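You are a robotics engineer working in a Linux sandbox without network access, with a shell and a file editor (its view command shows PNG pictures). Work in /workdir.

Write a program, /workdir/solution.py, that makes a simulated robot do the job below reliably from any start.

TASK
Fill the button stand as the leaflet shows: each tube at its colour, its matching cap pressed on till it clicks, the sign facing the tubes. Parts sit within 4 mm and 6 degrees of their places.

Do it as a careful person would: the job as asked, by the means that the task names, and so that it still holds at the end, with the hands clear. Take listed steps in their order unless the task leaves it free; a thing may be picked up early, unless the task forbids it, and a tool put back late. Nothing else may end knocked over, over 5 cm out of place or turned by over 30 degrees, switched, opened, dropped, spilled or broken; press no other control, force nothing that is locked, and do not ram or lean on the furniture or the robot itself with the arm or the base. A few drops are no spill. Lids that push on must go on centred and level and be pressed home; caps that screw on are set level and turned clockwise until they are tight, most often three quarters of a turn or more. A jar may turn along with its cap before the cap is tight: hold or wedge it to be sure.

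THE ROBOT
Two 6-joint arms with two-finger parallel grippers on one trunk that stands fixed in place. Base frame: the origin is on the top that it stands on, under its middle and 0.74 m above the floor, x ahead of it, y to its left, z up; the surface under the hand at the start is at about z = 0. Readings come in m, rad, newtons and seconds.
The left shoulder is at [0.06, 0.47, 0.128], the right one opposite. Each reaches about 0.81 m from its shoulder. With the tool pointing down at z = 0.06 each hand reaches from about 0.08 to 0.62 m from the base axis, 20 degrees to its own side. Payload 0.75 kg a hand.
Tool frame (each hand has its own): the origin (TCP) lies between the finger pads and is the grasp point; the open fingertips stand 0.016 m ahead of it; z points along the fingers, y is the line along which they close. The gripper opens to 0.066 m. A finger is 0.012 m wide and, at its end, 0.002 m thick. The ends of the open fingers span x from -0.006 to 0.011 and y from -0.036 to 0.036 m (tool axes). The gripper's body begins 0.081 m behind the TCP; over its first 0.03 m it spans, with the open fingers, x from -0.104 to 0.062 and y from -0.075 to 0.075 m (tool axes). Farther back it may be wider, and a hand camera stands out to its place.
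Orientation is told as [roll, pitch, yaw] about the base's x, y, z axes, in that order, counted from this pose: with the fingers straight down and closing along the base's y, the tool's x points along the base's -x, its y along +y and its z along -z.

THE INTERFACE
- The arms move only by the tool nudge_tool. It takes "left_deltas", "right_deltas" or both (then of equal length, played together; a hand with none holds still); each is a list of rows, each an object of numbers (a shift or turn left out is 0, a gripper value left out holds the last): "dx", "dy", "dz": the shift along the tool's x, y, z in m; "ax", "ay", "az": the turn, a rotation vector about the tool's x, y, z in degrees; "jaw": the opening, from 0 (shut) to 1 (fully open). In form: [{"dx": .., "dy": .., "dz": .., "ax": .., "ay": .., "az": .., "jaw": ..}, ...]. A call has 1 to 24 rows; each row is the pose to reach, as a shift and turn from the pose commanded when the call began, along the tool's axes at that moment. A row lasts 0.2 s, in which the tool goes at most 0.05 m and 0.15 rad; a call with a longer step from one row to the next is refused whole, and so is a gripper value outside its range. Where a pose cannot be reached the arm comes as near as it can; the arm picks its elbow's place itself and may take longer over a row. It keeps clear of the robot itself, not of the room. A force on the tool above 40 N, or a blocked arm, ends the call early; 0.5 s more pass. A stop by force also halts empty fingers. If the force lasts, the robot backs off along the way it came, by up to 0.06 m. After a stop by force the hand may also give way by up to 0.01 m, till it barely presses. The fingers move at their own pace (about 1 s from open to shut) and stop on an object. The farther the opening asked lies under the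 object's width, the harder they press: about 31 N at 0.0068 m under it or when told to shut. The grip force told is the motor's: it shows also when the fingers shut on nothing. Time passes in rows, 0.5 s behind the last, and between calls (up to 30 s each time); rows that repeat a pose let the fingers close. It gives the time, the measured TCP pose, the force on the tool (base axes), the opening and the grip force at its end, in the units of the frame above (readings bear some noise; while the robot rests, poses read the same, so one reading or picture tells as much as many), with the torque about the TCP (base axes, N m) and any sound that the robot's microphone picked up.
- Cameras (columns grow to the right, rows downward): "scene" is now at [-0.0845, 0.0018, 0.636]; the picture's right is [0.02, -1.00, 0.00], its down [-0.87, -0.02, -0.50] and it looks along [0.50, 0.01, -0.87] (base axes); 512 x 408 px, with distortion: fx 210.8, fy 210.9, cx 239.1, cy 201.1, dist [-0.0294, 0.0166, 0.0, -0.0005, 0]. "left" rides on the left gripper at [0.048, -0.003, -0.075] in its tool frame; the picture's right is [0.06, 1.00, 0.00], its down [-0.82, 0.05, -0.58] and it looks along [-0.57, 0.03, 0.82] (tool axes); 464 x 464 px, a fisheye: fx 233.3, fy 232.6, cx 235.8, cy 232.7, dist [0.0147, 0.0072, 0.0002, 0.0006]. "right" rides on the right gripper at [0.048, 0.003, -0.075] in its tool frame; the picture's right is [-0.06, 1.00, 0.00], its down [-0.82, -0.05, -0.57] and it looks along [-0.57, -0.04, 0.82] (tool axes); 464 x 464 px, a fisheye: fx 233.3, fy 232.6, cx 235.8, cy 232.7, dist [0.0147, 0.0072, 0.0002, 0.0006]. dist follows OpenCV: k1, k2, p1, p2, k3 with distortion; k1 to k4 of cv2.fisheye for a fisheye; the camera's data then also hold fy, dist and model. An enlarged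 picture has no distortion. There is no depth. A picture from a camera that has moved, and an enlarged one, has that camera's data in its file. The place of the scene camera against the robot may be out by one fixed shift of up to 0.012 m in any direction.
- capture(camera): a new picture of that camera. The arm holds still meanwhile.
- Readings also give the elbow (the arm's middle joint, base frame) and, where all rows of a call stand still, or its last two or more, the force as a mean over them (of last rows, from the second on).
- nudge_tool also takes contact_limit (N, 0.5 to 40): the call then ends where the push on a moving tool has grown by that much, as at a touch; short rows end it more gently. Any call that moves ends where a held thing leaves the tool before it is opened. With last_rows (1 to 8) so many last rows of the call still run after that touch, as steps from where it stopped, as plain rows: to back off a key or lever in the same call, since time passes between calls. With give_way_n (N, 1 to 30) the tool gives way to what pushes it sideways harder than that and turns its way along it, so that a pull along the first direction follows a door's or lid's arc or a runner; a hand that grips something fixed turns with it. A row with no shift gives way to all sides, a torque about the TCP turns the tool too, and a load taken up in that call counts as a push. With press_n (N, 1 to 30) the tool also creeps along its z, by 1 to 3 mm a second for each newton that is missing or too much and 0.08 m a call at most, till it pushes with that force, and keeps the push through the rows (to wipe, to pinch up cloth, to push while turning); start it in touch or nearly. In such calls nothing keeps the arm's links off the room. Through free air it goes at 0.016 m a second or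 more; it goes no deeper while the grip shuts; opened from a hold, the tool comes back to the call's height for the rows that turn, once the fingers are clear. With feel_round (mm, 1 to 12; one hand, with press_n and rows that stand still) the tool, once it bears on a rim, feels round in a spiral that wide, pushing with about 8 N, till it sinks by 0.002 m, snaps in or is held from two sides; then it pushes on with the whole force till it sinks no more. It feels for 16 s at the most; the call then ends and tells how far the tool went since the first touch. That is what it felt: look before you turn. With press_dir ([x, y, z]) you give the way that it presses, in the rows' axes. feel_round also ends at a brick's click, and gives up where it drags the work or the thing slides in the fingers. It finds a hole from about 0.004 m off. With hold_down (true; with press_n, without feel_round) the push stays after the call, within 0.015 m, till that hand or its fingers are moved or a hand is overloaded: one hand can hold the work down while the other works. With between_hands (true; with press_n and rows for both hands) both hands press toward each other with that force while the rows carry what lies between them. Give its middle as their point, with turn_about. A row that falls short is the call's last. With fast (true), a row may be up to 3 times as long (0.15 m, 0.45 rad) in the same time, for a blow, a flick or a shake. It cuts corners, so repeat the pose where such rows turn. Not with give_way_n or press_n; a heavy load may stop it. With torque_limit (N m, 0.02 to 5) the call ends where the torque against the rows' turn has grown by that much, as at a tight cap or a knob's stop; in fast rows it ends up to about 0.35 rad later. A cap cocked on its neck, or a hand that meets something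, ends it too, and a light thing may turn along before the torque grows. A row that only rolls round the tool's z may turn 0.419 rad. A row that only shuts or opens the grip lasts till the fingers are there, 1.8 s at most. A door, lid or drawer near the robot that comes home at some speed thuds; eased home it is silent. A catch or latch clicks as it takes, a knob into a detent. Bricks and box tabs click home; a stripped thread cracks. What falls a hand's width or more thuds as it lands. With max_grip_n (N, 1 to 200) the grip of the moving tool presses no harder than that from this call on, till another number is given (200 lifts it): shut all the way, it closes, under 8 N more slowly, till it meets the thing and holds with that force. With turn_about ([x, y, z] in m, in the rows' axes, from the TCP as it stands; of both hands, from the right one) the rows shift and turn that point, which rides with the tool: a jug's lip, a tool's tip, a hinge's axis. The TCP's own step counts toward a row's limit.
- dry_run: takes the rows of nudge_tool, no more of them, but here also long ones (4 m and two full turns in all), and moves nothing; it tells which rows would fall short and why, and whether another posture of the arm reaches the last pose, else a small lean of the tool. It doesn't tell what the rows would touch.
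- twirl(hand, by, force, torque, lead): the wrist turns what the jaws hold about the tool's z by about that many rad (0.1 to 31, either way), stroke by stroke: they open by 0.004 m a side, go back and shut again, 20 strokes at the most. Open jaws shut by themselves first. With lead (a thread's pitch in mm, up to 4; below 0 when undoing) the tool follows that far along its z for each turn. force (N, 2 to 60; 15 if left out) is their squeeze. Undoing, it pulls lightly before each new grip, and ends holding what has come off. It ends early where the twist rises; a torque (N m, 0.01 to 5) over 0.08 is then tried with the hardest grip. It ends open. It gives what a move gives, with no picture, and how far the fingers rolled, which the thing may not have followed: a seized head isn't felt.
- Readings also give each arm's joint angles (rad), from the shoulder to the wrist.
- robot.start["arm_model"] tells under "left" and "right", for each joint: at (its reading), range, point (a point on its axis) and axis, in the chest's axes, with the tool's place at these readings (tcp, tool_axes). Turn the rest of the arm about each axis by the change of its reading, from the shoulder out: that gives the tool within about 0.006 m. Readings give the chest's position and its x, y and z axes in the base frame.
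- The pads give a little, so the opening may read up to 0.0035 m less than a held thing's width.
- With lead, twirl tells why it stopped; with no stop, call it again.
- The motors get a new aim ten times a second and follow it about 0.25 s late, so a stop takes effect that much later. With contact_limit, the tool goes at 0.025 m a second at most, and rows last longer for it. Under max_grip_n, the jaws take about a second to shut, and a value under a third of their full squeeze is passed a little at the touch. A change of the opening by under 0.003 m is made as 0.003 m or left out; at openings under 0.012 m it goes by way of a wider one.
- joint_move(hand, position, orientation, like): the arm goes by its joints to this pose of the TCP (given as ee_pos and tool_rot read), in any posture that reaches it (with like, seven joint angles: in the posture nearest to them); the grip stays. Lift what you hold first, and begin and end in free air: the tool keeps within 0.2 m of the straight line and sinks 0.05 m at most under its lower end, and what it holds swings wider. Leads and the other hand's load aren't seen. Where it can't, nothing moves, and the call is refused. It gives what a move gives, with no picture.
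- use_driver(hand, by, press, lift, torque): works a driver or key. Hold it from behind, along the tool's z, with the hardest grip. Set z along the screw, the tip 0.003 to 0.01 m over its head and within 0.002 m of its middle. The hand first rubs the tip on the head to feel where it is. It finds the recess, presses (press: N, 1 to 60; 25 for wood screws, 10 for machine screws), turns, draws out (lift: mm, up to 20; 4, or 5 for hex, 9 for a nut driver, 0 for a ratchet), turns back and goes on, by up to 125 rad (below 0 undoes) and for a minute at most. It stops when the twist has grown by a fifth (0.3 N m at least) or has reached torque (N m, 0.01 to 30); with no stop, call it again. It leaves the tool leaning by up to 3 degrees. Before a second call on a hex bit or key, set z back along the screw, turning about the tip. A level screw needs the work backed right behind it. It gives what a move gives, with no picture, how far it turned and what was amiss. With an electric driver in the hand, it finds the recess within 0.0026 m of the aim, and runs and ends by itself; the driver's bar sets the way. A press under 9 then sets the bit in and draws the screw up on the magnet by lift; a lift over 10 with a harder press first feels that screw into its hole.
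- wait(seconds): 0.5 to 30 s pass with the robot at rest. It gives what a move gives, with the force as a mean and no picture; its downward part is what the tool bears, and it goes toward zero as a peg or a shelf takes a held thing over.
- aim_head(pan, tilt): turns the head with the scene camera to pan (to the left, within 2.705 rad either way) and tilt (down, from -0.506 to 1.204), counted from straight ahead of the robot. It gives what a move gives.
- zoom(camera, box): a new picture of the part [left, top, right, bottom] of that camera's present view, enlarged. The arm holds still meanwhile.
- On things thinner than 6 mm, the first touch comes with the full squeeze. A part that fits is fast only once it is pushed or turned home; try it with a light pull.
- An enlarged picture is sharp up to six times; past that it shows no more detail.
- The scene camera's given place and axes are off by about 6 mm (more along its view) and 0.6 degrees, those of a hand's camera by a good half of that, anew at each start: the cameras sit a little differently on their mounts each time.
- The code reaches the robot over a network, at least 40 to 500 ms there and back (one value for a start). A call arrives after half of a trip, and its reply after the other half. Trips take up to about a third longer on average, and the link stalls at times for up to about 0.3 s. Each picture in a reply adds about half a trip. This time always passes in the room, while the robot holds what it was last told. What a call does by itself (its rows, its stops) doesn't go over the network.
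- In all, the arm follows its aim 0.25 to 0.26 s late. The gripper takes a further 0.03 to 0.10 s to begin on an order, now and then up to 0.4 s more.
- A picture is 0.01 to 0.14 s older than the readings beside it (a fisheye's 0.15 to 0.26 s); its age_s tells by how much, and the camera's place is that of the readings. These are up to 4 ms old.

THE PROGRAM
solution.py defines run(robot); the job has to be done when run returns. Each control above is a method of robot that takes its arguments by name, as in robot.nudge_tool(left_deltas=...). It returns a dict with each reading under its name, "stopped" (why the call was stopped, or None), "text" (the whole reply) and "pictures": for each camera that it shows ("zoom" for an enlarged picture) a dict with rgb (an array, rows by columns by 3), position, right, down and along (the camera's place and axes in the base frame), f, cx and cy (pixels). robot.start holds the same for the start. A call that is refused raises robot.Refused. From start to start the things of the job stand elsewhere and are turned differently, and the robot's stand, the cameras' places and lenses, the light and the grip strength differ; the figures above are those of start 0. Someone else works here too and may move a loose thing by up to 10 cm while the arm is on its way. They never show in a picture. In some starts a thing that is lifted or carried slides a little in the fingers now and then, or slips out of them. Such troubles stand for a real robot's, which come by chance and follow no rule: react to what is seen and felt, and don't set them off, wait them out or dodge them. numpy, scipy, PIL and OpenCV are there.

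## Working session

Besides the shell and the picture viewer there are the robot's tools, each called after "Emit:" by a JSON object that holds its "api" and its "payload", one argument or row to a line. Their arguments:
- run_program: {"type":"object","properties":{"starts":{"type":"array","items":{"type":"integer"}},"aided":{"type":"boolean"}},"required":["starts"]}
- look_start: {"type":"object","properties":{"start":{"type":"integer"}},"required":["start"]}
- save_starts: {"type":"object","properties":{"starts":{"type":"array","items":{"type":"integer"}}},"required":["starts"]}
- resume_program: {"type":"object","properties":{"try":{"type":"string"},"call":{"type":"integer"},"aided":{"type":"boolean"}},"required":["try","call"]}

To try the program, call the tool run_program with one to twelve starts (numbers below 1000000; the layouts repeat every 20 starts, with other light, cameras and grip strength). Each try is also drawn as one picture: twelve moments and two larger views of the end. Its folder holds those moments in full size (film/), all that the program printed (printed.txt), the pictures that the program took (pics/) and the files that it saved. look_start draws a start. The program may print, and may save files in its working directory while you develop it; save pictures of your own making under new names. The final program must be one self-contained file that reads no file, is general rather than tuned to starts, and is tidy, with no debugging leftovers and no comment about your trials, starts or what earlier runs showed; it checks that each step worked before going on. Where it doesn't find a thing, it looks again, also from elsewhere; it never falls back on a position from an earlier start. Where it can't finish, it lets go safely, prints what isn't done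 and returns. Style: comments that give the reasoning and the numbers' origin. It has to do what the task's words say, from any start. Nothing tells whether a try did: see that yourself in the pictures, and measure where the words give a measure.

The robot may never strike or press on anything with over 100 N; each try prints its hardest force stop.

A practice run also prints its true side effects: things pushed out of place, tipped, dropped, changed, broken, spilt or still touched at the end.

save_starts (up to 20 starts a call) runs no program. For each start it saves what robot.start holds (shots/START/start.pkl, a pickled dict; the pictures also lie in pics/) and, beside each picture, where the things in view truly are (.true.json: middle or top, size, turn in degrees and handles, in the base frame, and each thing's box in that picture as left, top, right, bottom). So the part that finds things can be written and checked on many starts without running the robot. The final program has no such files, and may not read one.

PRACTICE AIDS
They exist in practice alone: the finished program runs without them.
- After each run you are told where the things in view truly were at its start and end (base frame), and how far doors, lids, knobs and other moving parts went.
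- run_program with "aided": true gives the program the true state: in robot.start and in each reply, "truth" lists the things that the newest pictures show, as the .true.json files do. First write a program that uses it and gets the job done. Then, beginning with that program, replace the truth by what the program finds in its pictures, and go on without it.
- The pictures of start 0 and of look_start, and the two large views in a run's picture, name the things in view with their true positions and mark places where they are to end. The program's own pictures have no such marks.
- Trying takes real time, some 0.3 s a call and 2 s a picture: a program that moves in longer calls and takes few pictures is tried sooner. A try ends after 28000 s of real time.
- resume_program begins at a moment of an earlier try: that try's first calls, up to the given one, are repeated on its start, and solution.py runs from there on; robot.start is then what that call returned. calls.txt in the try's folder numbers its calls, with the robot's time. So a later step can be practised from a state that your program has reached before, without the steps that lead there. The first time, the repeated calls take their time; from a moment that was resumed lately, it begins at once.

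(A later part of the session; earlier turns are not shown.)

Emit:
{"api": "run_program", "payload": {
  "starts": [0,2,6,13],
  "aided": true
}}

```text
start 0: the program ran to its end; ended at 114 s after 75 calls; force stops 0; side effects: none; picture: runs/010_start0/film.png
truly, at the start (base frame, m): button stand middle [0.374, -0.044, 0.02], turned 59.0 degrees; red button tube middle [0.272, 0.271, 0.045], turned 178.0 degrees; yellow button tube middle [0.259, 0.212, 0.045], turned 80.0 degrees; green button tube middle [0.174, 0.058, 0.045], turned 1.0 degrees; blue button tube middle [0.431, 0.181, 0.045], turned -19.0 degrees; buttons sign middle [0.453, -0.293, 0.085], turned -95.0 degrees; red button cap middle [0.355, -0.302, 0.01], turned -96.0 degrees; yellow button cap middle [0.221, -0.192, 0.01], turned -1.0 degrees; green button cap middle [0.253, -0.277, 0.01], turned -143.0 degrees; blue button cap middle [0.113, -0.202, 0.01], turned 154.0 degrees; leaflet middle [0.632, 0.091, 0.133], turned -88.0 degrees; sign holder middle [0.453, -0.293, 0.015], turned -95.0 degrees
truly, at the end (base frame, m): button stand middle [0.374, -0.044, 0.02], turned 59.0 degrees; red button tube middle [0.272, 0.271, 0.045], turned 178.0 degrees; yellow button tube middle [0.259, 0.212, 0.045], turned 80.0 degrees; green button tube middle [0.174, 0.058, 0.045], turned 1.0 degrees; blue button tube middle [0.431, 0.181, 0.045], turned -19.0 degrees; buttons sign middle [0.338, -0.023, 0.094], turned 59.0 degrees; red button cap middle [0.355, -0.302, 0.01], turned -96.0 degrees; yellow button cap middle [0.221, -0.192, 0.01], turned -1.0 degrees; green button cap middle [0.253, -0.277, 0.01], turned -143.0 degrees; blue button cap middle [0.113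, -0.202, 0.01], turned 154.0 degrees; orange sieve middle [0.26, 0.508, 0.012], turned -65.0 degrees; purple sieve middle [0.385, 0.508, 0.012], turned 35.0 degrees; catch pan middle [0.26, 0.638, 0.012], turned -90.0 degrees; sign holder middle [0.453, -0.294, 0.015], turned -95.0 degrees; green sieve middle [0.385, 0.638, 0.012], turned -15.0 degrees; bead funnel middle [0.495, 0.66, 0.035], turned -90.0 degrees
[40] corners 0.0189 0.0060 [-6.5 -4.1 12.5 -1.1  5.3 -0.5]
[51] corners -0.0069 0.0048 [ 7.  -0.  -1.1 -0.2 -4.8  0.4]
[57] corners -0.0109 0.0033 [ 0.6 -0.1 -3.8 -0.  -5.8  0.2]
[63] corners -0.0174 -0.0048 [  1.1  -1.3 -11.1  -0.1  -5.2   0.1]
[69] down [  0.9  -2.1 -25.6  -0.2   0.1   0.2]
[73] end [ 0.8 -2.4  0.4 -2.6 -0.2  0.1]

start 2: the program ran to its end; ended at 286 s after 194 calls; force stops 0; side effects: bt sign is still touched; picture: runs/010_start2/film.png
truly, at the start (base frame, m): button stand middle [0.254, 0.022, 0.02], turned -21.0 degrees; red button tube middle [0.411, 0.356, 0.045], turned 113.0 degrees; yellow button tube middle [0.406, 0.283, 0.045], turned 52.0 degrees; green button tube middle [0.209, 0.207, 0.045], turned -143.0 degrees; blue button tube middle [0.272, 0.222, 0.045], turned -81.0 degrees; buttons sign middle [0.39, -0.273, 0.085], turned -90.0 degrees; red button cap middle [0.275, -0.153, 0.01], turned 97.0 degrees; yellow button cap middle [0.134, -0.119, 0.01], turned 170.0 degrees; green button cap middle [0.216, -0.189, 0.01], turned -91.0 degrees; blue button cap middle [0.201, -0.257, 0.01], turned 63.0 degrees; leaflet middle [0.566, 0.004, 0.133], turned -85.0 degrees; sign holder middle [0.39, -0.273, 0.015], turned -90.0 degrees; purple sieve middle [0.335, 0.558, 0.012], turned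 35.0 degrees; orange sieve middle [0.21, 0.558, 0.012], turned -65.0 degrees
truly, at the end (base frame, m): button stand middle [0.254, 0.022, 0.02], turned -21.0 degrees; red button tube middle [0.411, 0.356, 0.045], turned 113.0 degrees; yellow button tube middle [0.406, 0.283, 0.045], turned 52.0 degrees; green button tube middle [0.209, 0.207, 0.045], turned -143.0 degrees; blue button tube middle [0.272, 0.222, 0.045], turned -81.0 degrees; buttons sign middle [0.408, 0.419, 0.221], turned -8.0 degrees; red button cap middle [0.275, -0.153, 0.01], turned 97.0 degrees; yellow button cap middle [0.134, -0.119, 0.01], turned 170.0 degrees; green button cap middle [0.216, -0.189, 0.01], turned -91.0 degrees; blue button cap middle [0.201, -0.257, 0.01], turned 63.0 degrees; purple sieve middle [0.335, 0.558, 0.012], turned 35.0 degrees; sign holder middle [0.388, -0.274, 0.015], turned -91.0 degrees; orange sieve middle [0.21, 0.558, 0.012], turned -65.0 degrees; bead funnel middle [0.445, 0.71, 0.035], turned -90.0 degrees; green sieve middle [0.335, 0.688, 0.012], turned -15.0 degrees; catch pan middle [0.21, 0.688, 0.012], turned -90.0 degrees
[57] corners 0.0354 0.0353 [ 0.3 -2.5 35.4 -0.6  0.   0.2]
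[79] corners -0.0075 0.0048 [ 6.1 -0.9 -1.3  0.  -5.  -0.3]
[85] corners -0.0147 0.0041 [ 4.  -1.  -5.3  0.2 -7.7 -0.3]
[91] corners -0.0124 0.0097 [11.9 -1.8 -1.3  0.3 -9.1 -0.5]
[97] corners -0.0129 0.0035 [ 3.9  0.8 -4.7  0.4 -6.7 -0.1]
[103] corners -0.0148 0.0006 [ 4.4 -0.9 -7.1  0.1 -6.3 -0.1]
[109] corners -0.0122 0.0057 [ 5.9 -1.6 -3.3  0.1 -7.3 -0.1]
[115] corners -0.0173 0.0009 [ 5.7 -0.7 -8.2  0.2 -7.5 -0.1]
[118] sign: it doesn't go into its slot
[133] corners 0.0213 0.0298 [ 4.   5.5 25.5  1.  -3.5  0.2]
[151] corners -0.0070 0.0053 [ 4.9 -0.1 -0.9 -0.1 -5.  -0.3]
[157] corners -0.0138 -0.0017 [-1.6 -0.3 -7.8  0.2 -4.9 -0.1]
[163] corners -0.0102 0.0048 [ 5.7 -1.9 -2.7 -0.1 -6.1  0.1]
[169] corners -0.0140 -0.0031 [-1.7  1.  -8.6  0.2 -4.5  0. ]
[175] corners -0.0109 0.0015 [ 0.5  0.5 -4.7  0.4 -5.1 -0.1]
[181] corners -0.0100 0.0004 [-1.5  0.3 -4.8  0.1 -4.3  0. ]
[187] corners -0.0135 -0.0016 [-1.7  0.  -7.6  0.3 -4.9  0.2]
[190] sign: it doesn't go into its slot

start 6: the program ran to its end; ended at 202 s after 158 calls; force stops 0; side effects: bt sign is still touched; picture: runs/010_start6/film.png
truly, at the start (base frame, m): button stand middle [0.389, -0.051, 0.02], turned -56.0 degrees; red button tube middle [0.433, 0.173, 0.045], turned 100.0 degrees; yellow button tube middle [0.337, 0.295, 0.045], turned 126.0 degrees; green button tube middle [0.367, 0.199, 0.045], turned -40.0 degrees; blue button tube middle [0.288, 0.115, 0.045], turned -85.0 degrees; buttons sign middle [0.445, -0.327, 0.085], turned -90.0 degrees; red button cap middle [0.353, -0.242, 0.01], turned 91.0 degrees; yellow button cap middle [0.193, -0.201, 0.01], turned -93.0 degrees; green button cap middle [0.318, -0.32, 0.01], turned 106.0 degrees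; blue button cap middle [0.203, -0.295, 0.01], turned -27.0 degrees; sign holder middle [0.445, -0.327, 0.015], turned -90.0 degrees; leaflet middle [0.634, -0.099, 0.133], turned -93.0 degrees; purple sieve middle [0.385, 0.458, 0.012], turned 35.0 degrees; orange sieve middle [0.26, 0.458, 0.012], turned -65.0 degrees
truly, at the end (base frame, m): button stand middle [0.389, -0.051, 0.02], turned -56.0 degrees; red button tube middle [0.433, 0.173, 0.045], turned 100.0 degrees; yellow button tube middle [0.337, 0.295, 0.045], turned 126.0 degrees; green button tube middle [0.367, 0.199, 0.045], turned -40.0 degrees; blue button tube middle [0.288, 0.115, 0.045], turned -85.0 degrees; buttons sign middle [0.483, -0.424, 0.347], turned -174.0 degrees; red button cap middle [0.353, -0.242, 0.01], turned 91.0 degrees; yellow button cap middle [0.193, -0.201, 0.01], turned -93.0 degrees; green button cap middle [0.318, -0.32, 0.01], turned 106.0 degrees; blue button cap middle [0.203, -0.295, 0.01], turned -27.0 degrees; orange sieve middle [0.26, 0.458, 0.012], turned -65.0 degrees; purple sieve middle [0.385, 0.458, 0.012], turned 35.0 degrees; catch pan middle [0.26, 0.588, 0.012], turned -90.0 degrees; green sieve middle [0.385, 0.588, 0.012], turned -15.0 degrees; bead funnel middle [0.495, 0.61, 0.035], turned -90.0 degrees; grader base middle [0.32, 0.76, 0.088], turned -90.0 degrees
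[38] corners 0.0296 0.0244 [11.2  4.8 27.   0.1 -2.2 -0.3]
[47] corners -0.0079 0.0048 [-6.4  1.  -1.5  0.3  5.2 -0.1]
[53] corners -0.0145 -0.0033 [ 0.4  0.3 -8.9  0.1  4.6  0.2]
[59] corners -0.0117 0.0001 [ 0.9 -0.2 -5.8 -0.2  4.9  0.2]
[65] corners -0.0124 -0.0008 [ 0.9 -0.3 -6.6 -0.3  4.8  0.2]
[71] corners -0.0111 0.0006 [ 1.2  0.8 -5.2 -0.3  4.8  0.1]
[77] corners -0.0128 -0.0008 [ 0.8  0.6 -6.8 -0.4  4.9 -0.2]
[83] corners -0.0138 -0.0024 [ 0.6 -0.5 -8.1 -0.8  4.7 -0.1]
[86] sign: it doesn't go into its slot
[101] corners 0.0257 0.0267 [ 2.8  2.6 26.2 -0.   0.4 -0.7]
[109] wiggle [ 0.06390798  0.00083943 -0.00383185]
[115] corners -0.0125 0.0019 [-3.9 -0.2 -5.3  0.2  5.9 -0.5]
[121] corners -0.0126 -0.0021 [ 1.5  0.5 -7.3  0.3  4.3  0.2]
[127] corners -0.0119 -0.0003 [ 1.7 -0.4 -6.1  0.1  4.8  0.5]
[133] corners -0.0123 -0.0013 [ 1.8  1.  -6.8  0.2  4.5  0.3]
[139] corners -0.0119 -0.0010 [ 1.9  0.3 -6.5 -0.1  4.5  0.2]
[145] corners -0.0121 -0.0014 [ 2.   0.2 -6.7 -0.2  4.4  0.1]
[151] corners -0.0117 -0.0007 [ 2.3  0.4 -6.2 -0.   4.5  0.3]
[154] sign: it doesn't go into its slot

start 13: the program ran to its end; ended at 148 s after 98 calls; force stops 0; side effects: bt sign is still touched; picture: runs/010_start13/film.png
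truly, at the start (base frame, m): button stand middle [0.211, 0.043, 0.02], turned -179.0 degrees; red button tube middle [0.126, 0.311, 0.045], turned 9.0 degrees; yellow button tube middle [0.431, 0.31, 0.045], turned -168.0 degrees; green button tube middle [0.229, 0.231, 0.045], turned 93.0 degrees; blue button tube middle [0.329, 0.345, 0.045], turned 99.0 degrees; buttons sign middle [0.484, -0.165, 0.085], turned -55.0 degrees; red button cap middle [0.164, -0.105, 0.01], turned -5.0 degrees; yellow button cap middle [0.235, -0.091, 0.01], turned 76.0 degrees; green button cap middle [0.306, -0.254, 0.01], turned -63.0 degrees; blue button cap middle [0.058, -0.197, 0.01], turned -36.0 degrees; sign holder middle [0.484, -0.165, 0.015], turned -55.0 degrees; leaflet middle [0.587, 0.222, 0.133], turned -94.0 degrees; purple sieve middle [0.335, 0.608, 0.012], turned 35.0 degrees; orange sieve middle [0.21, 0.608, 0.012], turned -65.0 degrees
truly, at the end (base frame, m): button stand middle [0.211, 0.043, 0.02], turned -179.0 degrees; red button tube middle [0.126, 0.311, 0.045], turned 9.0 degrees; yellow button tube middle [0.431, 0.31, 0.045], turned -168.0 degrees; green button tube middle [0.229, 0.231, 0.045], turned 93.0 degrees; blue button tube middle [0.329, 0.345, 0.045], turned 99.0 degrees; buttons sign middle [0.354, -0.419, 0.213], turned -173.0 degrees; red button cap middle [0.164, -0.105, 0.01], turned -5.0 degrees; yellow button cap middle [0.235, -0.091, 0.01], turned 76.0 degrees; green button cap middle [0.306, -0.254, 0.01], turned -63.0 degrees; blue button cap middle [0.058, -0.197, 0.01], turned -36.0 degrees; orange sieve middle [0.21, 0.608, 0.012], turned -65.0 degrees; purple sieve middle [0.335, 0.608, 0.012], turned 35.0 degrees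; sign holder middle [0.481, -0.167, 0.015], turned -55.0 degrees; catch pan middle [0.21, 0.738, 0.012], turned -90.0 degrees; green sieve middle [0.335, 0.738, 0.012], turned -15.0 degrees; bead funnel middle [0.445, 0.76, 0.035], turned -90.0 degrees
[21] sign: it isn't where it was
[47] corners 0.0173 0.0204 [-1.9  0.8 18.9  0.8  1.3 -0. ]
[56] corners -0.0071 0.0052 [-8.9 -0.8 -1.  -0.5  5.  -0.1]
[62] corners -0.0119 -0.0015 [ 1.3 -1.7 -6.7 -0.7  4.3 -0.3]
[68] corners -0.0118 -0.0008 [ 1.3 -0.5 -6.3 -0.6  4.5 -0.7]
[74] corners -0.0138 -0.0021 [ 0.9 -0.4 -7.9 -0.7  4.8 -0.4]
[80] corners -0.0116 0.0007 [-1.7 -2.2 -5.4 -0.9  5.  -0.1]
[86] corners -0.0126 0.0010 [-1.5  1.  -5.8 -0.6  5.6 -0.6]
[92] corners -0.0144 0.0001 [-1.7 -1.1 -7.2 -1.1  6.  -0.4]
[95] sign: it doesn't go into its slot
```

```bash
cd /workdir && ls && ls runs && cat build.sh && wc -l src/* && cat src/p7_job.py
```

```text
__pycache__
build.sh
dev
old
pics
runs
shots
solution.py
src
start0
view
002_start1
003_start11
004_start11
005_start0
005_start1
005_start2
005_start3
005_start4
005_start5
005_start6
005_start7
005_start8
005_start9
006_start2
007_start2
008_start1
009_start0
009_start1
009_start2
010_start0
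010_start13
010_start2
010_start6
#!/bin/sh
cd /workdir; cat src/p*.py > solution.py; for f in "$@"; do cat dev/$f.py >> solution.py; done; python3 -m py_compile solution.py; wc -l solution.py
  193 src/p1_base.py
  129 src/p2_fit.py
  285 src/p3_things.py
  266 src/p4_arm.py
  112 src/p5_plan.py
  146 src/p6_table.py
  373 src/p7_job.py
 1504 total


# ---------------------------------------------------------------- the job

class Job:
    def __init__(self, robot):
        self.link = Link(robot)
        self.arms = [Arm(self.link, "left"), Arm(self.link, "right")]
        self.table = Table(self.link)
        self.watcher = None  # the picture of the free hand that watches the sign go in

    def run(self):
        self.link.call("aim_head", pan=0, tilt=1.0)
        for part in self.table.parts:
            for _ in range(8):
                try:
                    self.work_on(part)
                except Setback as why:
                    print(f"{part.name}: {why}")
                if part.done:
                    break
        for arm in self.arms:
            self.park(arm)
        print("Not done:", [part.name for part in self.table.parts if not part.done])

    def work_on(self, part):
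        self.survey()
        arm = next((arm for arm in self.arms if arm.load is part), None)
        if arm is None:
            if part.T is None:
                raise Setback("it doesn't show")
            if self.table.is_near_place(part):
                return self.push_home(part)
            arm, tool = self.choose_grip(part)
            self.fetch(arm, part, tool)
        self.deliver(arm, part)

    def survey(self):
        for arm in self.arms:
            self.park(arm)
        self.table.survey([arm.load for arm in self.arms])

    def other(self, arm):
        return self.arms[1 - self.arms.index(arm)]

    # ------------------------------------------------ getting about

    def travel(self, arm, goal, jaw=None):
        skin = hand_skin(max(arm.value("opening"), jaw or 0))
        if arm.load is not None:
            skin = np.concatenate([skin, apply(arm.held, arm.load.skin())])
        solids = [TABLE, *self.table.solids(arm.load), *hand_solids(self.other(arm).tool)]
        if clearance(arm.tool[None], skin, solids)[0] < 0.003:
            arm.rise(0.045)
        arm.move(*find_way(arm, goal, skin, solids), jaw=jaw)

    def park(self, arm, heading=0, tilt=0):
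        """Puts the hand high in front of its shoulder, out of the scene camera's way."""
        if arm.load is not None:
            tilt = chart(arm, arm.tool)[4]
        goal = unchart(arm, np.array([[-0.13 * np.sign(arm.shoulder[1]), 0.22, 0.34, heading, tilt]]))[0]
        if length((arm.tool - goal)[:3, 3]) > 0.04:
            self.travel(arm, goal, OPEN if arm.load is None else None)

    def vantage(self, arm, point, swing, tilt, jaw=None):
        """Brings the hand to where its camera looks down on the point from about 0.25 m."""
        way = bearing(point - arm.shoulder)
        tools = np.array([pose(point * [1, 1, 0] - back * radial(way) + height * Z, attitude(way + swing, tilt))
                          for back in np.arange(0.03, 0.25, 0.03) for height in (0.2, 0.24)])
        able = (arm.slack(tools) > 0.015) & (clearance(tools, hand_skin(OPEN), self.table.solids()) > 0.035)
        if not able.any():
            raise Setback(f"the {arm.name} hand has nowhere to look from")
        self.travel(arm, tools[able.argmax()], jaw)
        return arm.look()

    def calibrate(self, arm):
        """Finds the camera's place on the hand, then the arm's errors from sights of the stand in several poses."""
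        if arm.calibrated:
            return
        stand, fingers_found = self.table.stand, False
        for swing, tilt in ((0, 0.1), (0.7, 0.3), (-0.6, 0.2)):
            pic = self.vantage(arm, stand.T[:3, 3], swing, tilt, OPEN)
            fingers_found = fingers_found or arm.find_fingers(pic)
            if fingers_found or swing < 0:
                arm.find_itself(pic, stand)
        arm.calibrated = True

    # ------------------------------------------------ taking things

    def placings(self, arm, part, grips, give=0):
        """For each grip, the cost and the tool pose of putting the part in its place with this arm."""
        table = self.table
        solids = table.solids(part, table.tubes[part.colour]) if isinstance(part, Cap) else table.solids(part)
        return best_stances(arm, part, table.place(part), grips, part.ENTRY, part.WIDTH + 0.01, solids, give)

    def takeovers(self, taker, sign, holds):
        """For each way that one hand may hold the sign, the cost and the grip by which the other best takes over."""
        grips, costs = sign.grips()
        costs = costs + self.placings(taker, sign, grips)[0]
        best = np.argsort(costs)[:40]
        tools, skin = inv(grips[best]), hand_skin(sign.WIDTH + sign.GAPE)
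        gaps = np.array([np.min([clearance(raised(tools, h), skin, hand_solids(inv(held))) for h in (-sign.RISE, 0, sign.RISE)], 0)
                         for held in holds])
        total = costs[best] + 2 * strain(gaps - 0.012, 0.035)
        return total.min(1), grips[best][total.argmin(1)]

    def choose_grip(self, part):
        """The arm and tool pose to take the part with: one that can also put it in, or else pass it on."""
        grips, costs = part.grips()
        options = []
        for arm in self.arms:
            picks, tools = best_stances(arm, part, part.T, grips, part.RISE, part.WIDTH + part.GAPE, self.table.solids(part))
            able = np.isfinite(picks)
            if able.any():
                passing = 1.2 + self.takeovers(self.other(arm), part, grips[able])[0] if isinstance(part, Sign) else 5
                total = (costs + picks)[able] + np.minimum(self.placings(arm, part, grips[able])[0], passing)
                options.append((total.min(), arm, tools[able][total.argmin()]))
        cost, arm, tool = min(options, key=lambda option: option[0], default=(np.inf, None, None))
        if not np.isfinite(cost):
            raise Setback("neither hand can get at it")
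        return arm, tool

    def fetch(self, arm, part, tool):
        """Takes the part by the tool pose, as corrected by the hand's own sight of it, and lifts it."""
        self.calibrate(arm)
        held, expected, giver = inv(tool) @ part.T, part.T, self.other(arm)
        self.travel(arm, raised(tool, part.RISE), part.WIDTH + part.GAPE)
        for _ in range(4):
            seen = part.align([arm.look()], expected, doubts([6, 6, 2.5], [0.5, 0.5, part.TURN_DOUBT]))
            if seen is None or length((seen - expected)[:3, 3]) > 0.025:
                raise Setback("it isn't where it was")
            part.T, tool = seen, seen @ inv(held)
            if length((arm.tool - tool)[:2, 3]) < 0.0015:
                break
            arm.settle(raised(tool, part.RISE), PAD, 0.001)
        arm.lower(arm.tool[2, 3] - tool[2, 3], 6, 0.005)
        # The fingers close only on what is between them: it may have been moved at the last moment.
        if isinstance(part, RoundPart):
            seen = part.align([arm.look()], part.T, doubts([2.5, 2.5, 2], [0.5, 0.5, 0]))
        if seen is None or np.any(np.abs(apply(inv(arm.tool) @ seen @ inv(held), PAD) - PAD) > [0.006, 0.006, 0.006]):
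            arm.rise(part.RISE)
            raise Setback("it isn't between the fingers")
        arm.held = inv(arm.tool) @ seen
        arm.jaws(0)
        if not part.least_opening < arm.value("opening") < part.WIDTH + 0.003:
            self.let_go(arm, part)
            raise Setback("the fingers didn't close on it")
        arm.load = part
        arm.square_load()
        if giver.load is part:
            self.let_go(giver, part)
            self.park(giver)
        else:
            arm.rise(part.RISE)
        part.T = None

    def see_load(self, arm, pictures, sideways=1):
        """Measures how the load sits in the fingers. It can slide and pivot only in the plane of the pads;
        sideways (mm) is the doubt across them."""
        part, grip = arm.load, inv(arm.held) @ pose(PAD)
        axes = np.kron(np.eye(2), grip[:3, :3])
        for leeway in (1, 3):
            cov = axes @ doubts([2.5 * leeway, sideways, 3 * leeway], [0.8, 1.5 * leeway, 0.8]) @ axes.T
            seen = part.align(pictures, arm.tool @ arm.held, cov, grip[:3, 3])
            if seen is not None:
                arm.held = inv(arm.tool) @ seen
                return
        print(f"{part.name}: not seen in the fingers")

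    def let_go(self, arm, part):
        """Opens a little, so as to clear the neighbours, and rises."""
        arm.load = None
        arm.jaws(min(OPEN, max(part.WIDTH, arm.value("opening")) + (0.02 if isinstance(part, Sign) else 0.011)))
        arm.rise(part.RISE)

    # ------------------------------------------------ putting things in

    def deliver(self, arm, part):
        costs, tools = self.placings(arm, part, arm.held[None], 0.005)
        if isinstance(part, Sign):
            takeover, grip = self.takeovers(self.other(arm), part, arm.held[None])
            if costs[0] > 1.2 + takeover[0]:
                arm = self.hand_over(arm, part, grip[0])
            return self.put_sign(arm, part, self.table.place(part))
        if not np.isfinite(costs[0]):
            return self.pass_on(arm, part)
        self.travel(arm, raised(tools[0], part.ENTRY))
        (self.put_tube if isinstance(part, Tube) else self.put_cap)(arm, part, tools[0] @ arm.held)

    def sight(self, arm):
        """Measures where the load is against the stand.

        For a tube or a cap the hand's own picture tells that. The sign hides its slot from there, so it is watched
        by the scene camera and the free hand, which look across each other.
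        """
        if isinstance(arm.load, Sign):
            arm.find_itself(arm.look(), self.table.stand, needed=False)
            self.see_load(arm, self.outside_views(arm, arm.tool @ arm.held), 3)
            return arm.square_load()
        pic = arm.look()
        arm.find_itself(pic, self.table.stand)
        self.see_load(arm, [pic])
        return pic

    def outside_views(self, arm, T):
        points = apply(T, Sign.SURROUND)
        return [self.link.zoom("scene", self.table.whole, points), self.link.zoom(self.other(arm).name, self.watcher, points)]

    def hover(self, arm, T, point=np.zeros(3), tolerance=0.0009):
        """Brings the load to the pose T, till the camera shows its point right over where that belongs."""
        for _ in range(4):
            arm.settle(T @ inv(arm.held), apply(arm.held, point), 0.0007)
            self.sight(arm)
            if length((apply(arm.tool @ arm.held, point) - apply(T, point))[:2]) < tolerance:
                break

    def height_over(self, arm, T, point=np.zeros(3)):
        return (apply(arm.tool @ arm.held, point) - apply(T, point))[2]

    def put_tube(self, arm, tube, place):
        for _ in range(3):
            self.sight(arm)
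            self.hover(arm, raised(place, tube.SEAT + 0.01))
            arm.lower(self.height_over(arm, place) + 0.012, 8)
            if self.height_over(arm, place) < 0.008:
                tube.T = place
                self.let_go(arm, tube)
                return self.check(arm, tube, place)
            print(f"{tube.name}: it met the hole's rim")
            arm.rise(0.03)
        raise Setback("it doesn't go into its hole")

    def check(self, arm, part, place):
        """A part counts as done once the hand, which has let go of it, sees it in its place."""
        pic = arm.look()
        arm.find_itself(pic, self.table.stand)
        seen = part.align([pic], place, doubts([2.5, 2.5, 2.5], [1.5, 1.5, 0]))
        if seen is None or length((seen - place)[:3, 3]) > 0.004 or lean(seen) > np.radians(5):
            raise Setback("it isn't seen in its place")
        part.T, part.done = seen, True

    def put_cap(self, arm, cap, place):
        tube = self.table.tubes[cap.colour]
        for _ in range(3):
            seen = tube.align([self.sight(arm)], self.table.place(tube), doubts([2, 2, 0.7], [1, 1, 0]))
            if seen is None:
                raise Setback("its tube doesn't show")
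            aim = pose([*apply(seen, tube.HEIGHT * Z)[:2], place[2, 3]], place[:3, :3])
            self.hover(arm, raised(aim, cap.SEAT + 0.009))
            cap.clicked = "snap" in arm.lower(self.height_over(arm, aim) + 0.012, 4)
            if cap.clicked or self.height_over(arm, aim) < 0.007:
                self.press(arm, cap)
                cap.T = aim
                self.let_go(arm, cap)
                if not cap.clicked:
                    raise Setback("it didn't click")
                return self.check(arm, cap, aim)
            print(f"{cap.name}: it met the tube's rim")
            arm.rise(cap.ENTRY - self.height_over(arm, aim))
        raise Setback("it doesn't go onto its tube")

    def press(self, arm, cap):
        """Presses down, harder each time, till a click is heard. A stop on force also takes the push off again."""
        cap.clicked = cap.clicked or any("snap" in arm.lower(0.06, force) for force in (8, 12, 16))

    def push_home(self, part):
        raise Setback("no push yet")

    def pass_on(self, arm, part):
        """Sets the part down on a free spot of the table that suits the other arm."""
        other, (grips, grip_costs) = self.other(arm), part.grips()
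        solids = self.table.solids(part)
        spots = pose([[x, y, 0] for x in np.arange(0.12, 0.45, 0.03) for y in np.arange(-0.24, 0.25, 0.03)])
        room = np.minimum(clearance(spots, part.skin(), solids), 0.06) + 0.2 * np.minimum(
            0, 0.52 - np.maximum(*(length(spots[:, :2, 3] - a.shoulder[:2]) for a in self.arms)))
        onward = grip_costs + self.placings(other, part, grips)[0]
        options = []
        for k in np.argsort(-room)[:12]:
            here, tools = best_stances(arm, part, spots[k], arm.held[None], part.RISE, part.WIDTH + 0.01, solids)
            there, _ = best_stances(other, part, spots[k], grips, part.RISE, part.WIDTH + part.GAPE, solids)
            options.append((here[0] + np.min(there + onward) + 3 * strain(room[k] - 0.01, 0.05), tools[0]))
        cost, tool = min(options, key=lambda option: option[0])
        if not np.isfinite(cost):
            raise Setback("there is no spot that both hands can use")
        spot = tool @ arm.held
        self.travel(arm, raised(tool, part.RISE))
        self.see_load(arm, [arm.look()])
        arm.settle(raised(spot, 0.02) @ inv(arm.held), PAD, 0.003)
        arm.lower(0.04, 4)
        part.T = spot
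        self.let_go(arm, part)

    # ------------------------------------------------ the sign

    def hand_over(self, giver, sign, grip):
        """The sign can't stand on the table, so it goes from hand to hand in the air. Gives the arm that has it."""
        taker, solids = self.other(giver), self.table.solids(sign)
        if not taker.calibrated:
            self.calibrate(taker)
            self.park(taker)
        spots = (pose([[x, y, z] for x in (0.22, 0.3, 0.38) for y in (-0.12, 0, 0.12) for z in (0.05, 0.14)])[:, None]
                 @ turns_at(0, around(16))).reshape(-1, 4, 4)
        costs = strain(clearance(spots, sign.skin(), solids) - 0.02, 0.03)
        for arm, held in ((giver, giver.held), (taker, grip)):
            costs += stance_costs(arm, spots @ inv(held), sign.RISE, sign.WIDTH + sign.GAPE, solids, -0.01)
        if not np.isfinite(costs.min()):
            raise Setback("the hands have nowhere to meet")
        spot = spots[costs.argmin()]
        self.travel(giver, spot @ inv(giver.held))
        self.see_load(giver, [self.link.zoom("scene", self.table.whole, apply(spot, sign.SURROUND))], 3)
        giver.square_load()
        giver.move(spot @ inv(giver.held), step=0.005)
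        sign.T = giver.tool @ giver.held
        self.fetch(taker, sign, sign.T @ inv(grip))
        return taker

    def post_watcher(self, arm):
        """Turns the parked hand toward the stand, and finds just where its camera is."""
        stand = self.table.stand
        self.calibrate(arm)
        self.park(arm, wrap(bearing(stand.T[:3, 3] - arm.shoulder - 0.22 * X) + 0.13 * np.sign(arm.shoulder[1])), 0.7)
        self.watcher = arm.look()
        arm.find_itself(self.link.zoom(arm.name, self.watcher, apply(stand.T, stand.SURROUND)), stand)
        self.watcher.T = arm.tool @ arm.mount

    def put_sign(self, arm, sign, place):
        """The slot leaves 1.5 mm all round. So one corner goes in first, well inside the slot's end, and slides
        to that end; the slot then guides the rest of the edge as the board is levelled."""
        self.post_watcher(self.other(arm))
        self.travel(arm, raised(place, sign.ENTRY) @ inv(arm.held))
        side = 1 if wrist_of(inv(arm.held))[0] > 0 else -1
        corner, mouth = side * sign.HALF * X, raised(place, sign.SEAT)

        def tipped(degrees, inward, height):
            return mouth @ pose(corner - side * inward * X + height * Z, turn(Y, side * np.radians(degrees))) @ pose(-corner)

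        for _ in range(8):
            self.sight(arm)
            first, second = (self.height_over(arm, mouth, point) for point in (corner, -corner))
            print(f"corners {first:.4f} {second:.4f}", np.round(untwist(inv(mouth) @ arm.tool @ arm.held) * np.repeat([1e3, 57.3], 3), 1))
            if first > -0.004:
                self.hover(arm, tipped(5, 0.006, 0.006), corner, 0.001)
                arm.lower(self.height_over(arm, mouth, corner) + 0.009, 4, 0.002)
                if self.height_over(arm, mouth, corner) > -0.004:
                    print("wiggle", apply(inv(mouth) @ arm.tool @ arm.held, corner))
                    arm.move(*[pose(y * place[:3, 1] - 0.0015 * k * Z) @ arm.tool
                               for k, y in enumerate((0.006, -0.006, 0.007, -0.007, 0), 1)], step=0.002)
                    arm.lower(self.height_over(arm, mouth, corner) + 0.009, 4, 0.002)
            elif second > -0.004:
                for T in (tipped(5, -0.001, -0.008), tipped(5, -0.001, -0.008), tipped(4, -0.001, -0.018)):
                    self.guide(arm, T)
            else:
                self.guide(arm, raised(mouth, -0.018))
                arm.lower(0.03, 5, 0.002)
                self.sight(arm)
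                print("down", np.round(untwist(inv(mouth) @ arm.tool @ arm.held) * np.repeat([1e3, 57.3], 3), 1))
                sign.T = place
                self.let_go(arm, sign)
                seen = sign.align(self.outside_views(arm, place), place, doubts([2, 2, 2], [2, 1, 1]))
                print("end", seen is not None and np.round(untwist(inv(place) @ seen) * np.repeat([1e3, 57.3], 3), 1))
                sign.done = True
                return
        raise Setback("it doesn't go into its slot")

    def guide(self, arm, T):
        """Moves the sign to T within its own plane: across that, the slot knows better than the cameras."""
        now = arm.tool @ arm.held
        way = untwist(inv(now) @ T) * [1, 0, 1, 0, 1, 0]
        arm.move(now @ twist(way) @ inv(arm.held), step=0.002, contact_limit=5)


def run(robot):
    Job(robot).run()
```

```bash
cd /workdir && cat src/p4_arm.py
```

```text
# ---------------------------------------------------------------- the arms

# Link lengths, the upper arm's offset angle and the joints' ranges, from robot.start["arm_model"]. The wrist is
# kept bent one way only, clear of the straight pose in which its two roll joints line up.
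UPPER, FORE, HAND, BEND = 0.306, 0.300, 0.1997, 0.1974
LOWEST = np.array([-2.9, -1.7, 0.1, -2.9, 0.15, -2.95])
HIGHEST = np.array([2.9, 1.17, 3.0, 2.9, 2.12, 2.95])
REACH = 0.594  # from shoulder to wrist, a little short of the straight arm
FLANGE = turn(Y, np.pi / 2)
OPEN = 0.066


class Setback(Exception):
    """A step didn't work; the job looks at the table again and goes on from what it finds."""


def forward(shoulder, q):
    """The tool's pose at the joint angles q, and each joint's place and axis."""
    R = turn(Z, q[0])
    elbow = shoulder + UPPER * R @ turn(Y, q[1] + BEND) @ Z
    joints = [(shoulder, Z), (shoulder, R @ Y), (elbow, R @ Y)]
    R = R @ turn(Y, q[1] + q[2] - np.pi / 2)
    wrist = elbow + FORE * R @ X
    for axis, angle in zip((X, Y, X), q[3:]):
        joints.append((wrist, R @ axis))
        R = R @ turn(axis, angle)
    return pose(wrist + HAND * R @ X, R @ FLANGE), joints


def wrist_of(T):
    return T[..., :3, 3] - HAND * T[..., :3, 2]


def backward(shoulder, T):
    """The joint angles for the tool's pose, with the elbow up."""
    w = wrist_of(T) - shoulder
    d = np.clip(length(w), 0.05, UPPER + FORE - 1e-5)
    rise = np.arctan2(w[..., 2], length(w[..., :2]))
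    lift = np.pi / 2 - rise - np.arccos((UPPER**2 + d * d - FORE**2) / (2 * UPPER * d)) - BEND
    slope = np.arccos((FORE**2 + d * d - UPPER**2) / (2 * FORE * d)) - rise
    M = turn(Y, -slope) @ turn(Z, -bearing(w)) @ T[..., :3, :3] @ FLANGE.T
    return np.stack([bearing(w), lift, slope + np.pi / 2 - lift, np.arctan2(M[..., 1, 0], -M[..., 2, 0]),
                     np.arccos(np.clip(M[..., 0, 0], -1, 1)), np.arctan2(M[..., 0, 1], M[..., 0, 2])], -1)


def finger_edges(eye=None):
    """The outline of the fully open fingertips as the hand's camera sees it, in the tool frame."""
    edges, looks = Edges(), (-LUMA, label_set(BLACK), ~label_set(BLACK, BOARD))
    for side in (-1, 1):
        near, far = np.array([0.0093, 0.0336 * side, 0.016]), np.array([-0.0011, 0.0336 * side, 0.016])
        edges.line(near, far, Z, 0.001, *looks)
        edges.line(far, far + [-0.0043, 0, -0.025], -X, 0.001, *looks)
        edges.line(near, near + [0.0043, 0.0135 * side, -0.025], X, 0.001, *looks)
    return edges


class Link:
    """The robot's controls, and the newest readings of any reply."""

    def __init__(self, robot):
        self.robot, self.state = robot, dict(robot.start)

    def call(self, name, **arguments):
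        try:
            reply = getattr(self.robot, name)(**arguments)
        except self.robot.Refused as why:
            raise Setback(f"{name} was refused: {why}") from None
        self.state.update(reply)
        return reply

    def capture(self, camera):
        return Picture(self.call("capture", camera=camera)["pictures"][camera])

    def zoom(self, camera, whole, points):
        """An enlarged picture of that part of the picture whole in which the points lie."""
        uv = np.clip(whole.project(points), 0, whole.size - 1)
        centre, half = (uv.max(0) + uv.min(0)) / 2, np.maximum(np.ptp(uv, axis=0) / 2, whole.size / 12)
        box = np.r_[np.maximum(centre - half, 0), np.minimum(centre + half, whole.size - 1)]
        pic = Picture(self.call("zoom", camera=camera, box=box.astype(int).tolist())["pictures"]["zoom"], whole.white)
        pic.T = whole.T
        return pic


class Arm:
    """One arm, with a running estimate of where its hand truly is.

    The readings are out by millimetres and degrees. A Kalman filter explains that by six joint offsets, a shift of
    the whole arm against the scene camera's frame, and a small rest that holds only near where it was seen.
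    """

    LOCAL = doubts([1.5] * 3, [0.4] * 3)

    def __init__(self, link, name):
        self.link, self.name = link, name
        start = link.robot.start
        self.shoulder = np.add(start["chest position"], start["arm_model"][name]["point"][1])
        self.bias = np.zeros(14)
        self.cov = np.diag(np.r_[np.array([0.015] * 3 + [0.04] * 3 + [0.008] * 2) ** 2, np.diag(self.LOCAL)])
        self.mount = inv(self.reading) @ Picture(start["pictures"][name]).T
        self.calibrated = False
        self.load = self.held = None  # the thing in the fingers, and its pose in the tool frame

    def value(self, key):
        return np.array(self.link.state[f"{self.name}_{key}"])

    @property
    def reading(self):
        return pose(self.value("ee_pos"), Rotation.from_euler("xyz", self.value("tool_rot")).as_matrix() @ DOWN)

    @property
    def tool(self):
        return self.true(self.reading)

    def true(self, reading):
        q = backward(self.shoulder, reading)
        bend = inv(forward(self.shoulder, q)[0]) @ forward(self.shoulder, q + self.bias[:6])[0]
        return pose([*self.bias[6:8], 0]) @ reading @ bend @ twist(self.bias[8:])

    def to_read(self, T):
        """The reading at which the hand is truly at T."""
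        reading = T
        for _ in range(3):
            reading = reading @ inv(self.true(reading)) @ T
        return reading

    def slack(self, T):
        """How far within its reach the arm has the poses T, in metres; 0.1 rad of a joint counts as 0.01 m."""
        q = backward(self.shoulder, T)
        return np.minimum(REACH - length(wrist_of(T) - self.shoulder), 0.1 * np.minimum(q - LOWEST, HIGHEST - q).min(-1))

    # ------------------------------------------------ seeing

    def look(self):
        pic = self.link.capture(self.name)
        pic.T = self.tool @ self.mount
        return pic

    def find_fingers(self, pic):
        """Corrects the camera's place on the hand by where it sees the open fingertips."""
        points, _, outward = finger_edges().arrays()[:3]

        def place(x):
            return inv(self.mount) @ twist(x)

        def merit(x):
            return sum(pic.score(place(x), points + 0.002 * side * outward, {BLACK: -0.3 * side}) for side in (-1, 1))

        cov = doubts([3] * 3, [0.3] * 3)
        fit = Fit([(pic, finger_edges, place)], cov, search(merit, cov), (4, 3, 2))
        if fit.share > 0.7:
            self.mount = inv(twist(fit.x)) @ self.mount
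            pic.T = self.tool @ self.mount
        return fit.share > 0.7

    def find_itself(self, pic, stand, needed=True):
        """Corrects the estimate of the hand's pose by where its camera sees the stand."""
        T, joints = forward(self.shoulder, backward(self.shoulder, self.reading) + self.bias[:6])
        R, seen = T[:3, :3], inv(self.tool) @ stand.T
        by_joint = np.array([np.r_[np.cross(axis, T[:3, 3] - point) @ R, axis @ R] for point, axis in joints]).T
        H = np.hstack([by_joint, np.vstack([R.T[:, :2], np.zeros((3, 2))]), np.eye(6)])

        def place(x):
            return inv(twist(x) @ self.mount) @ seen

        for leeway in (0, 3):  # the second time, allowing that the stand has been nudged
            cov = self.cov.copy()
            cov[8:, 8:] += leeway**2 * self.LOCAL
            doubt = H @ cov @ H.T
            fit = Fit([(pic, stand.edges, place)], doubt, search(lambda x: stand.merit(pic, place(x)), doubt))
            if fit.hits >= stand.least_hits and fit.share > 0.3:
                gain = cov @ H.T @ inv(doubt)
                self.bias, self.cov = self.bias + gain @ fit.x, cov - gain @ (doubt - fit.cov) @ gain.T
                pic.T = self.tool @ self.mount
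                return True
        if needed:
            raise Setback(f"the {self.name} hand doesn't see the stand where it was")
        return False

    def square_load(self):
        """The jaws centre what they close on, and turn it into the plane of the pads."""
        grip = self.load.GRIP * Z
        axes = self.held[:3, :3]
        fixed = 1 if isinstance(self.load, Sign) else 2  # the sign's normal, or a round part's axis
        axis = axes[:, fixed]
        goal = unit(axis * ([0, 1, 0] if fixed == 1 else [1, 0, 1]))
        self.held = pose(apply(self.held, grip) * [1, 0, 1], turn(np.cross(axis, goal), 1.0) @ axes) @ pose(-grip)

    # ------------------------------------------------ moving

    def send(self, readings, jaw=None, **options):
        """Runs rows through the readings. They count from where the hand stands, not from its last command,
        so every move also makes good what the soft joints fell short by before."""
        first = base = self.reading
        for k in range(0, len(readings), 24):
            rows = []
            for T in readings[k:k + 24]:
                v = untwist(inv(base) @ T) * np.repeat([1, 180 / np.pi], 3)
                rows.append(dict(zip(("dx", "dy", "dz", "ax", "ay", "az"), v.tolist())))
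                if jaw is not None:
                    rows[-1]["jaw"] = float(np.clip(jaw / OPEN, 0, 1))
            reply, base = self.link.call("nudge_tool", **{f"{self.name}_deltas": rows}, **options), T
            if reply["stopped"]:
                break
        way = untwist(inv(first) @ self.reading)
        keep = np.exp(-(length(way[:3]) + 0.2 * length(way[3:])) / 0.15)
        fade = np.r_[np.ones(8), np.full(6, keep)]
        self.bias, self.cov = self.bias * fade, self.cov * np.outer(fade, fade)
        self.cov[8:, 8:] += (1 - keep**2) * self.LOCAL
        if self.load is not None and self.value("opening") < self.load.least_opening:
            lost, self.load = self.load, None
            raise Setback(f"the {lost.name} left the fingers")
        if reply["stopped"] and "contact_limit" not in options:
            raise Setback(f"the {self.name} arm was stopped: {reply['stopped']}")
        return reply

    def move(self, *poses, step=0.025, **options):
        """Goes through the true poses on straight lines, by at most step (m) a row, easing in and out."""
        knots = [self.reading] + [self.to_read(T) for T in poses]
        ways = [untwist(inv(A) @ B) for A, B in zip(knots, knots[1:])]
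        marks = np.cumsum([0] + [max(length(w[:3]) / step, length(w[3:]) / min(0.12, 6 * step), 1e-6) for w in ways])
        n = int(np.ceil(marks[-1])) + (2 if marks[-1] > 2 else 0)
        pace = np.minimum(1, (0.5 + np.minimum(np.arange(n), np.arange(n)[::-1])) / 1.5)
        readings = []
        for s in np.cumsum(pace) / pace.sum() * marks[-1]:
            k = min(np.searchsorted(marks, s), len(ways)) - 1
            readings.append(knots[k] @ twist(ways[k] * (s - marks[k]) / (marks[k + 1] - marks[k])))
        return self.send(readings, **options)

    def jaws(self, width):
        return self.send([self.reading], width)

    def rise(self, height):
        """Goes straight up. The joints' friction turns round on the way, so a first move may fall well short."""
        goal = raised(self.tool, height)
        for _ in range(3):
            self.move(goal, step=0.008)
            if (goal - self.tool)[2, 3] < 0.004:
                break

    def settle(self, T, point, tolerance):
        """Brings the point of the tool frame to where the pose T has it, within the tolerance seen from above.

        Friction leaves each joint short on the side it came from. So the hand always ends by the same small loop,
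        from above and from one side; the lag is then the same each time, and the next loop makes it good.
        """
        side = np.cross(Z, unit((T[:3, 3] - self.shoulder) * [1, 1, 0]))
        for _ in range(4):
            self.move(pose(0.012 * Z + 0.008 * side) @ T, raised(T, 0.010), T, step=0.005)
            if length((apply(self.tool, point) - apply(T, point))[:2]) < tolerance:
                break

    def lower(self, depth, force, step=0.003):
        """Goes straight down by depth or till it bears on something with that force, and tells what was heard.

        Joint friction can also end such a move, so it goes on for as long as the hand still sinks.
        """
        goal, heard = self.tool[2, 3] - depth, ""
        for _ in range(5):
            before = self.tool
            reply = self.move(raised(before, goal - before[2, 3]), step=step, contact_limit=force)
            heard += reply["text"]
            if not reply["stopped"] or before[2, 3] - self.tool[2, 3] < 0.0015:
                break
        return heard
```

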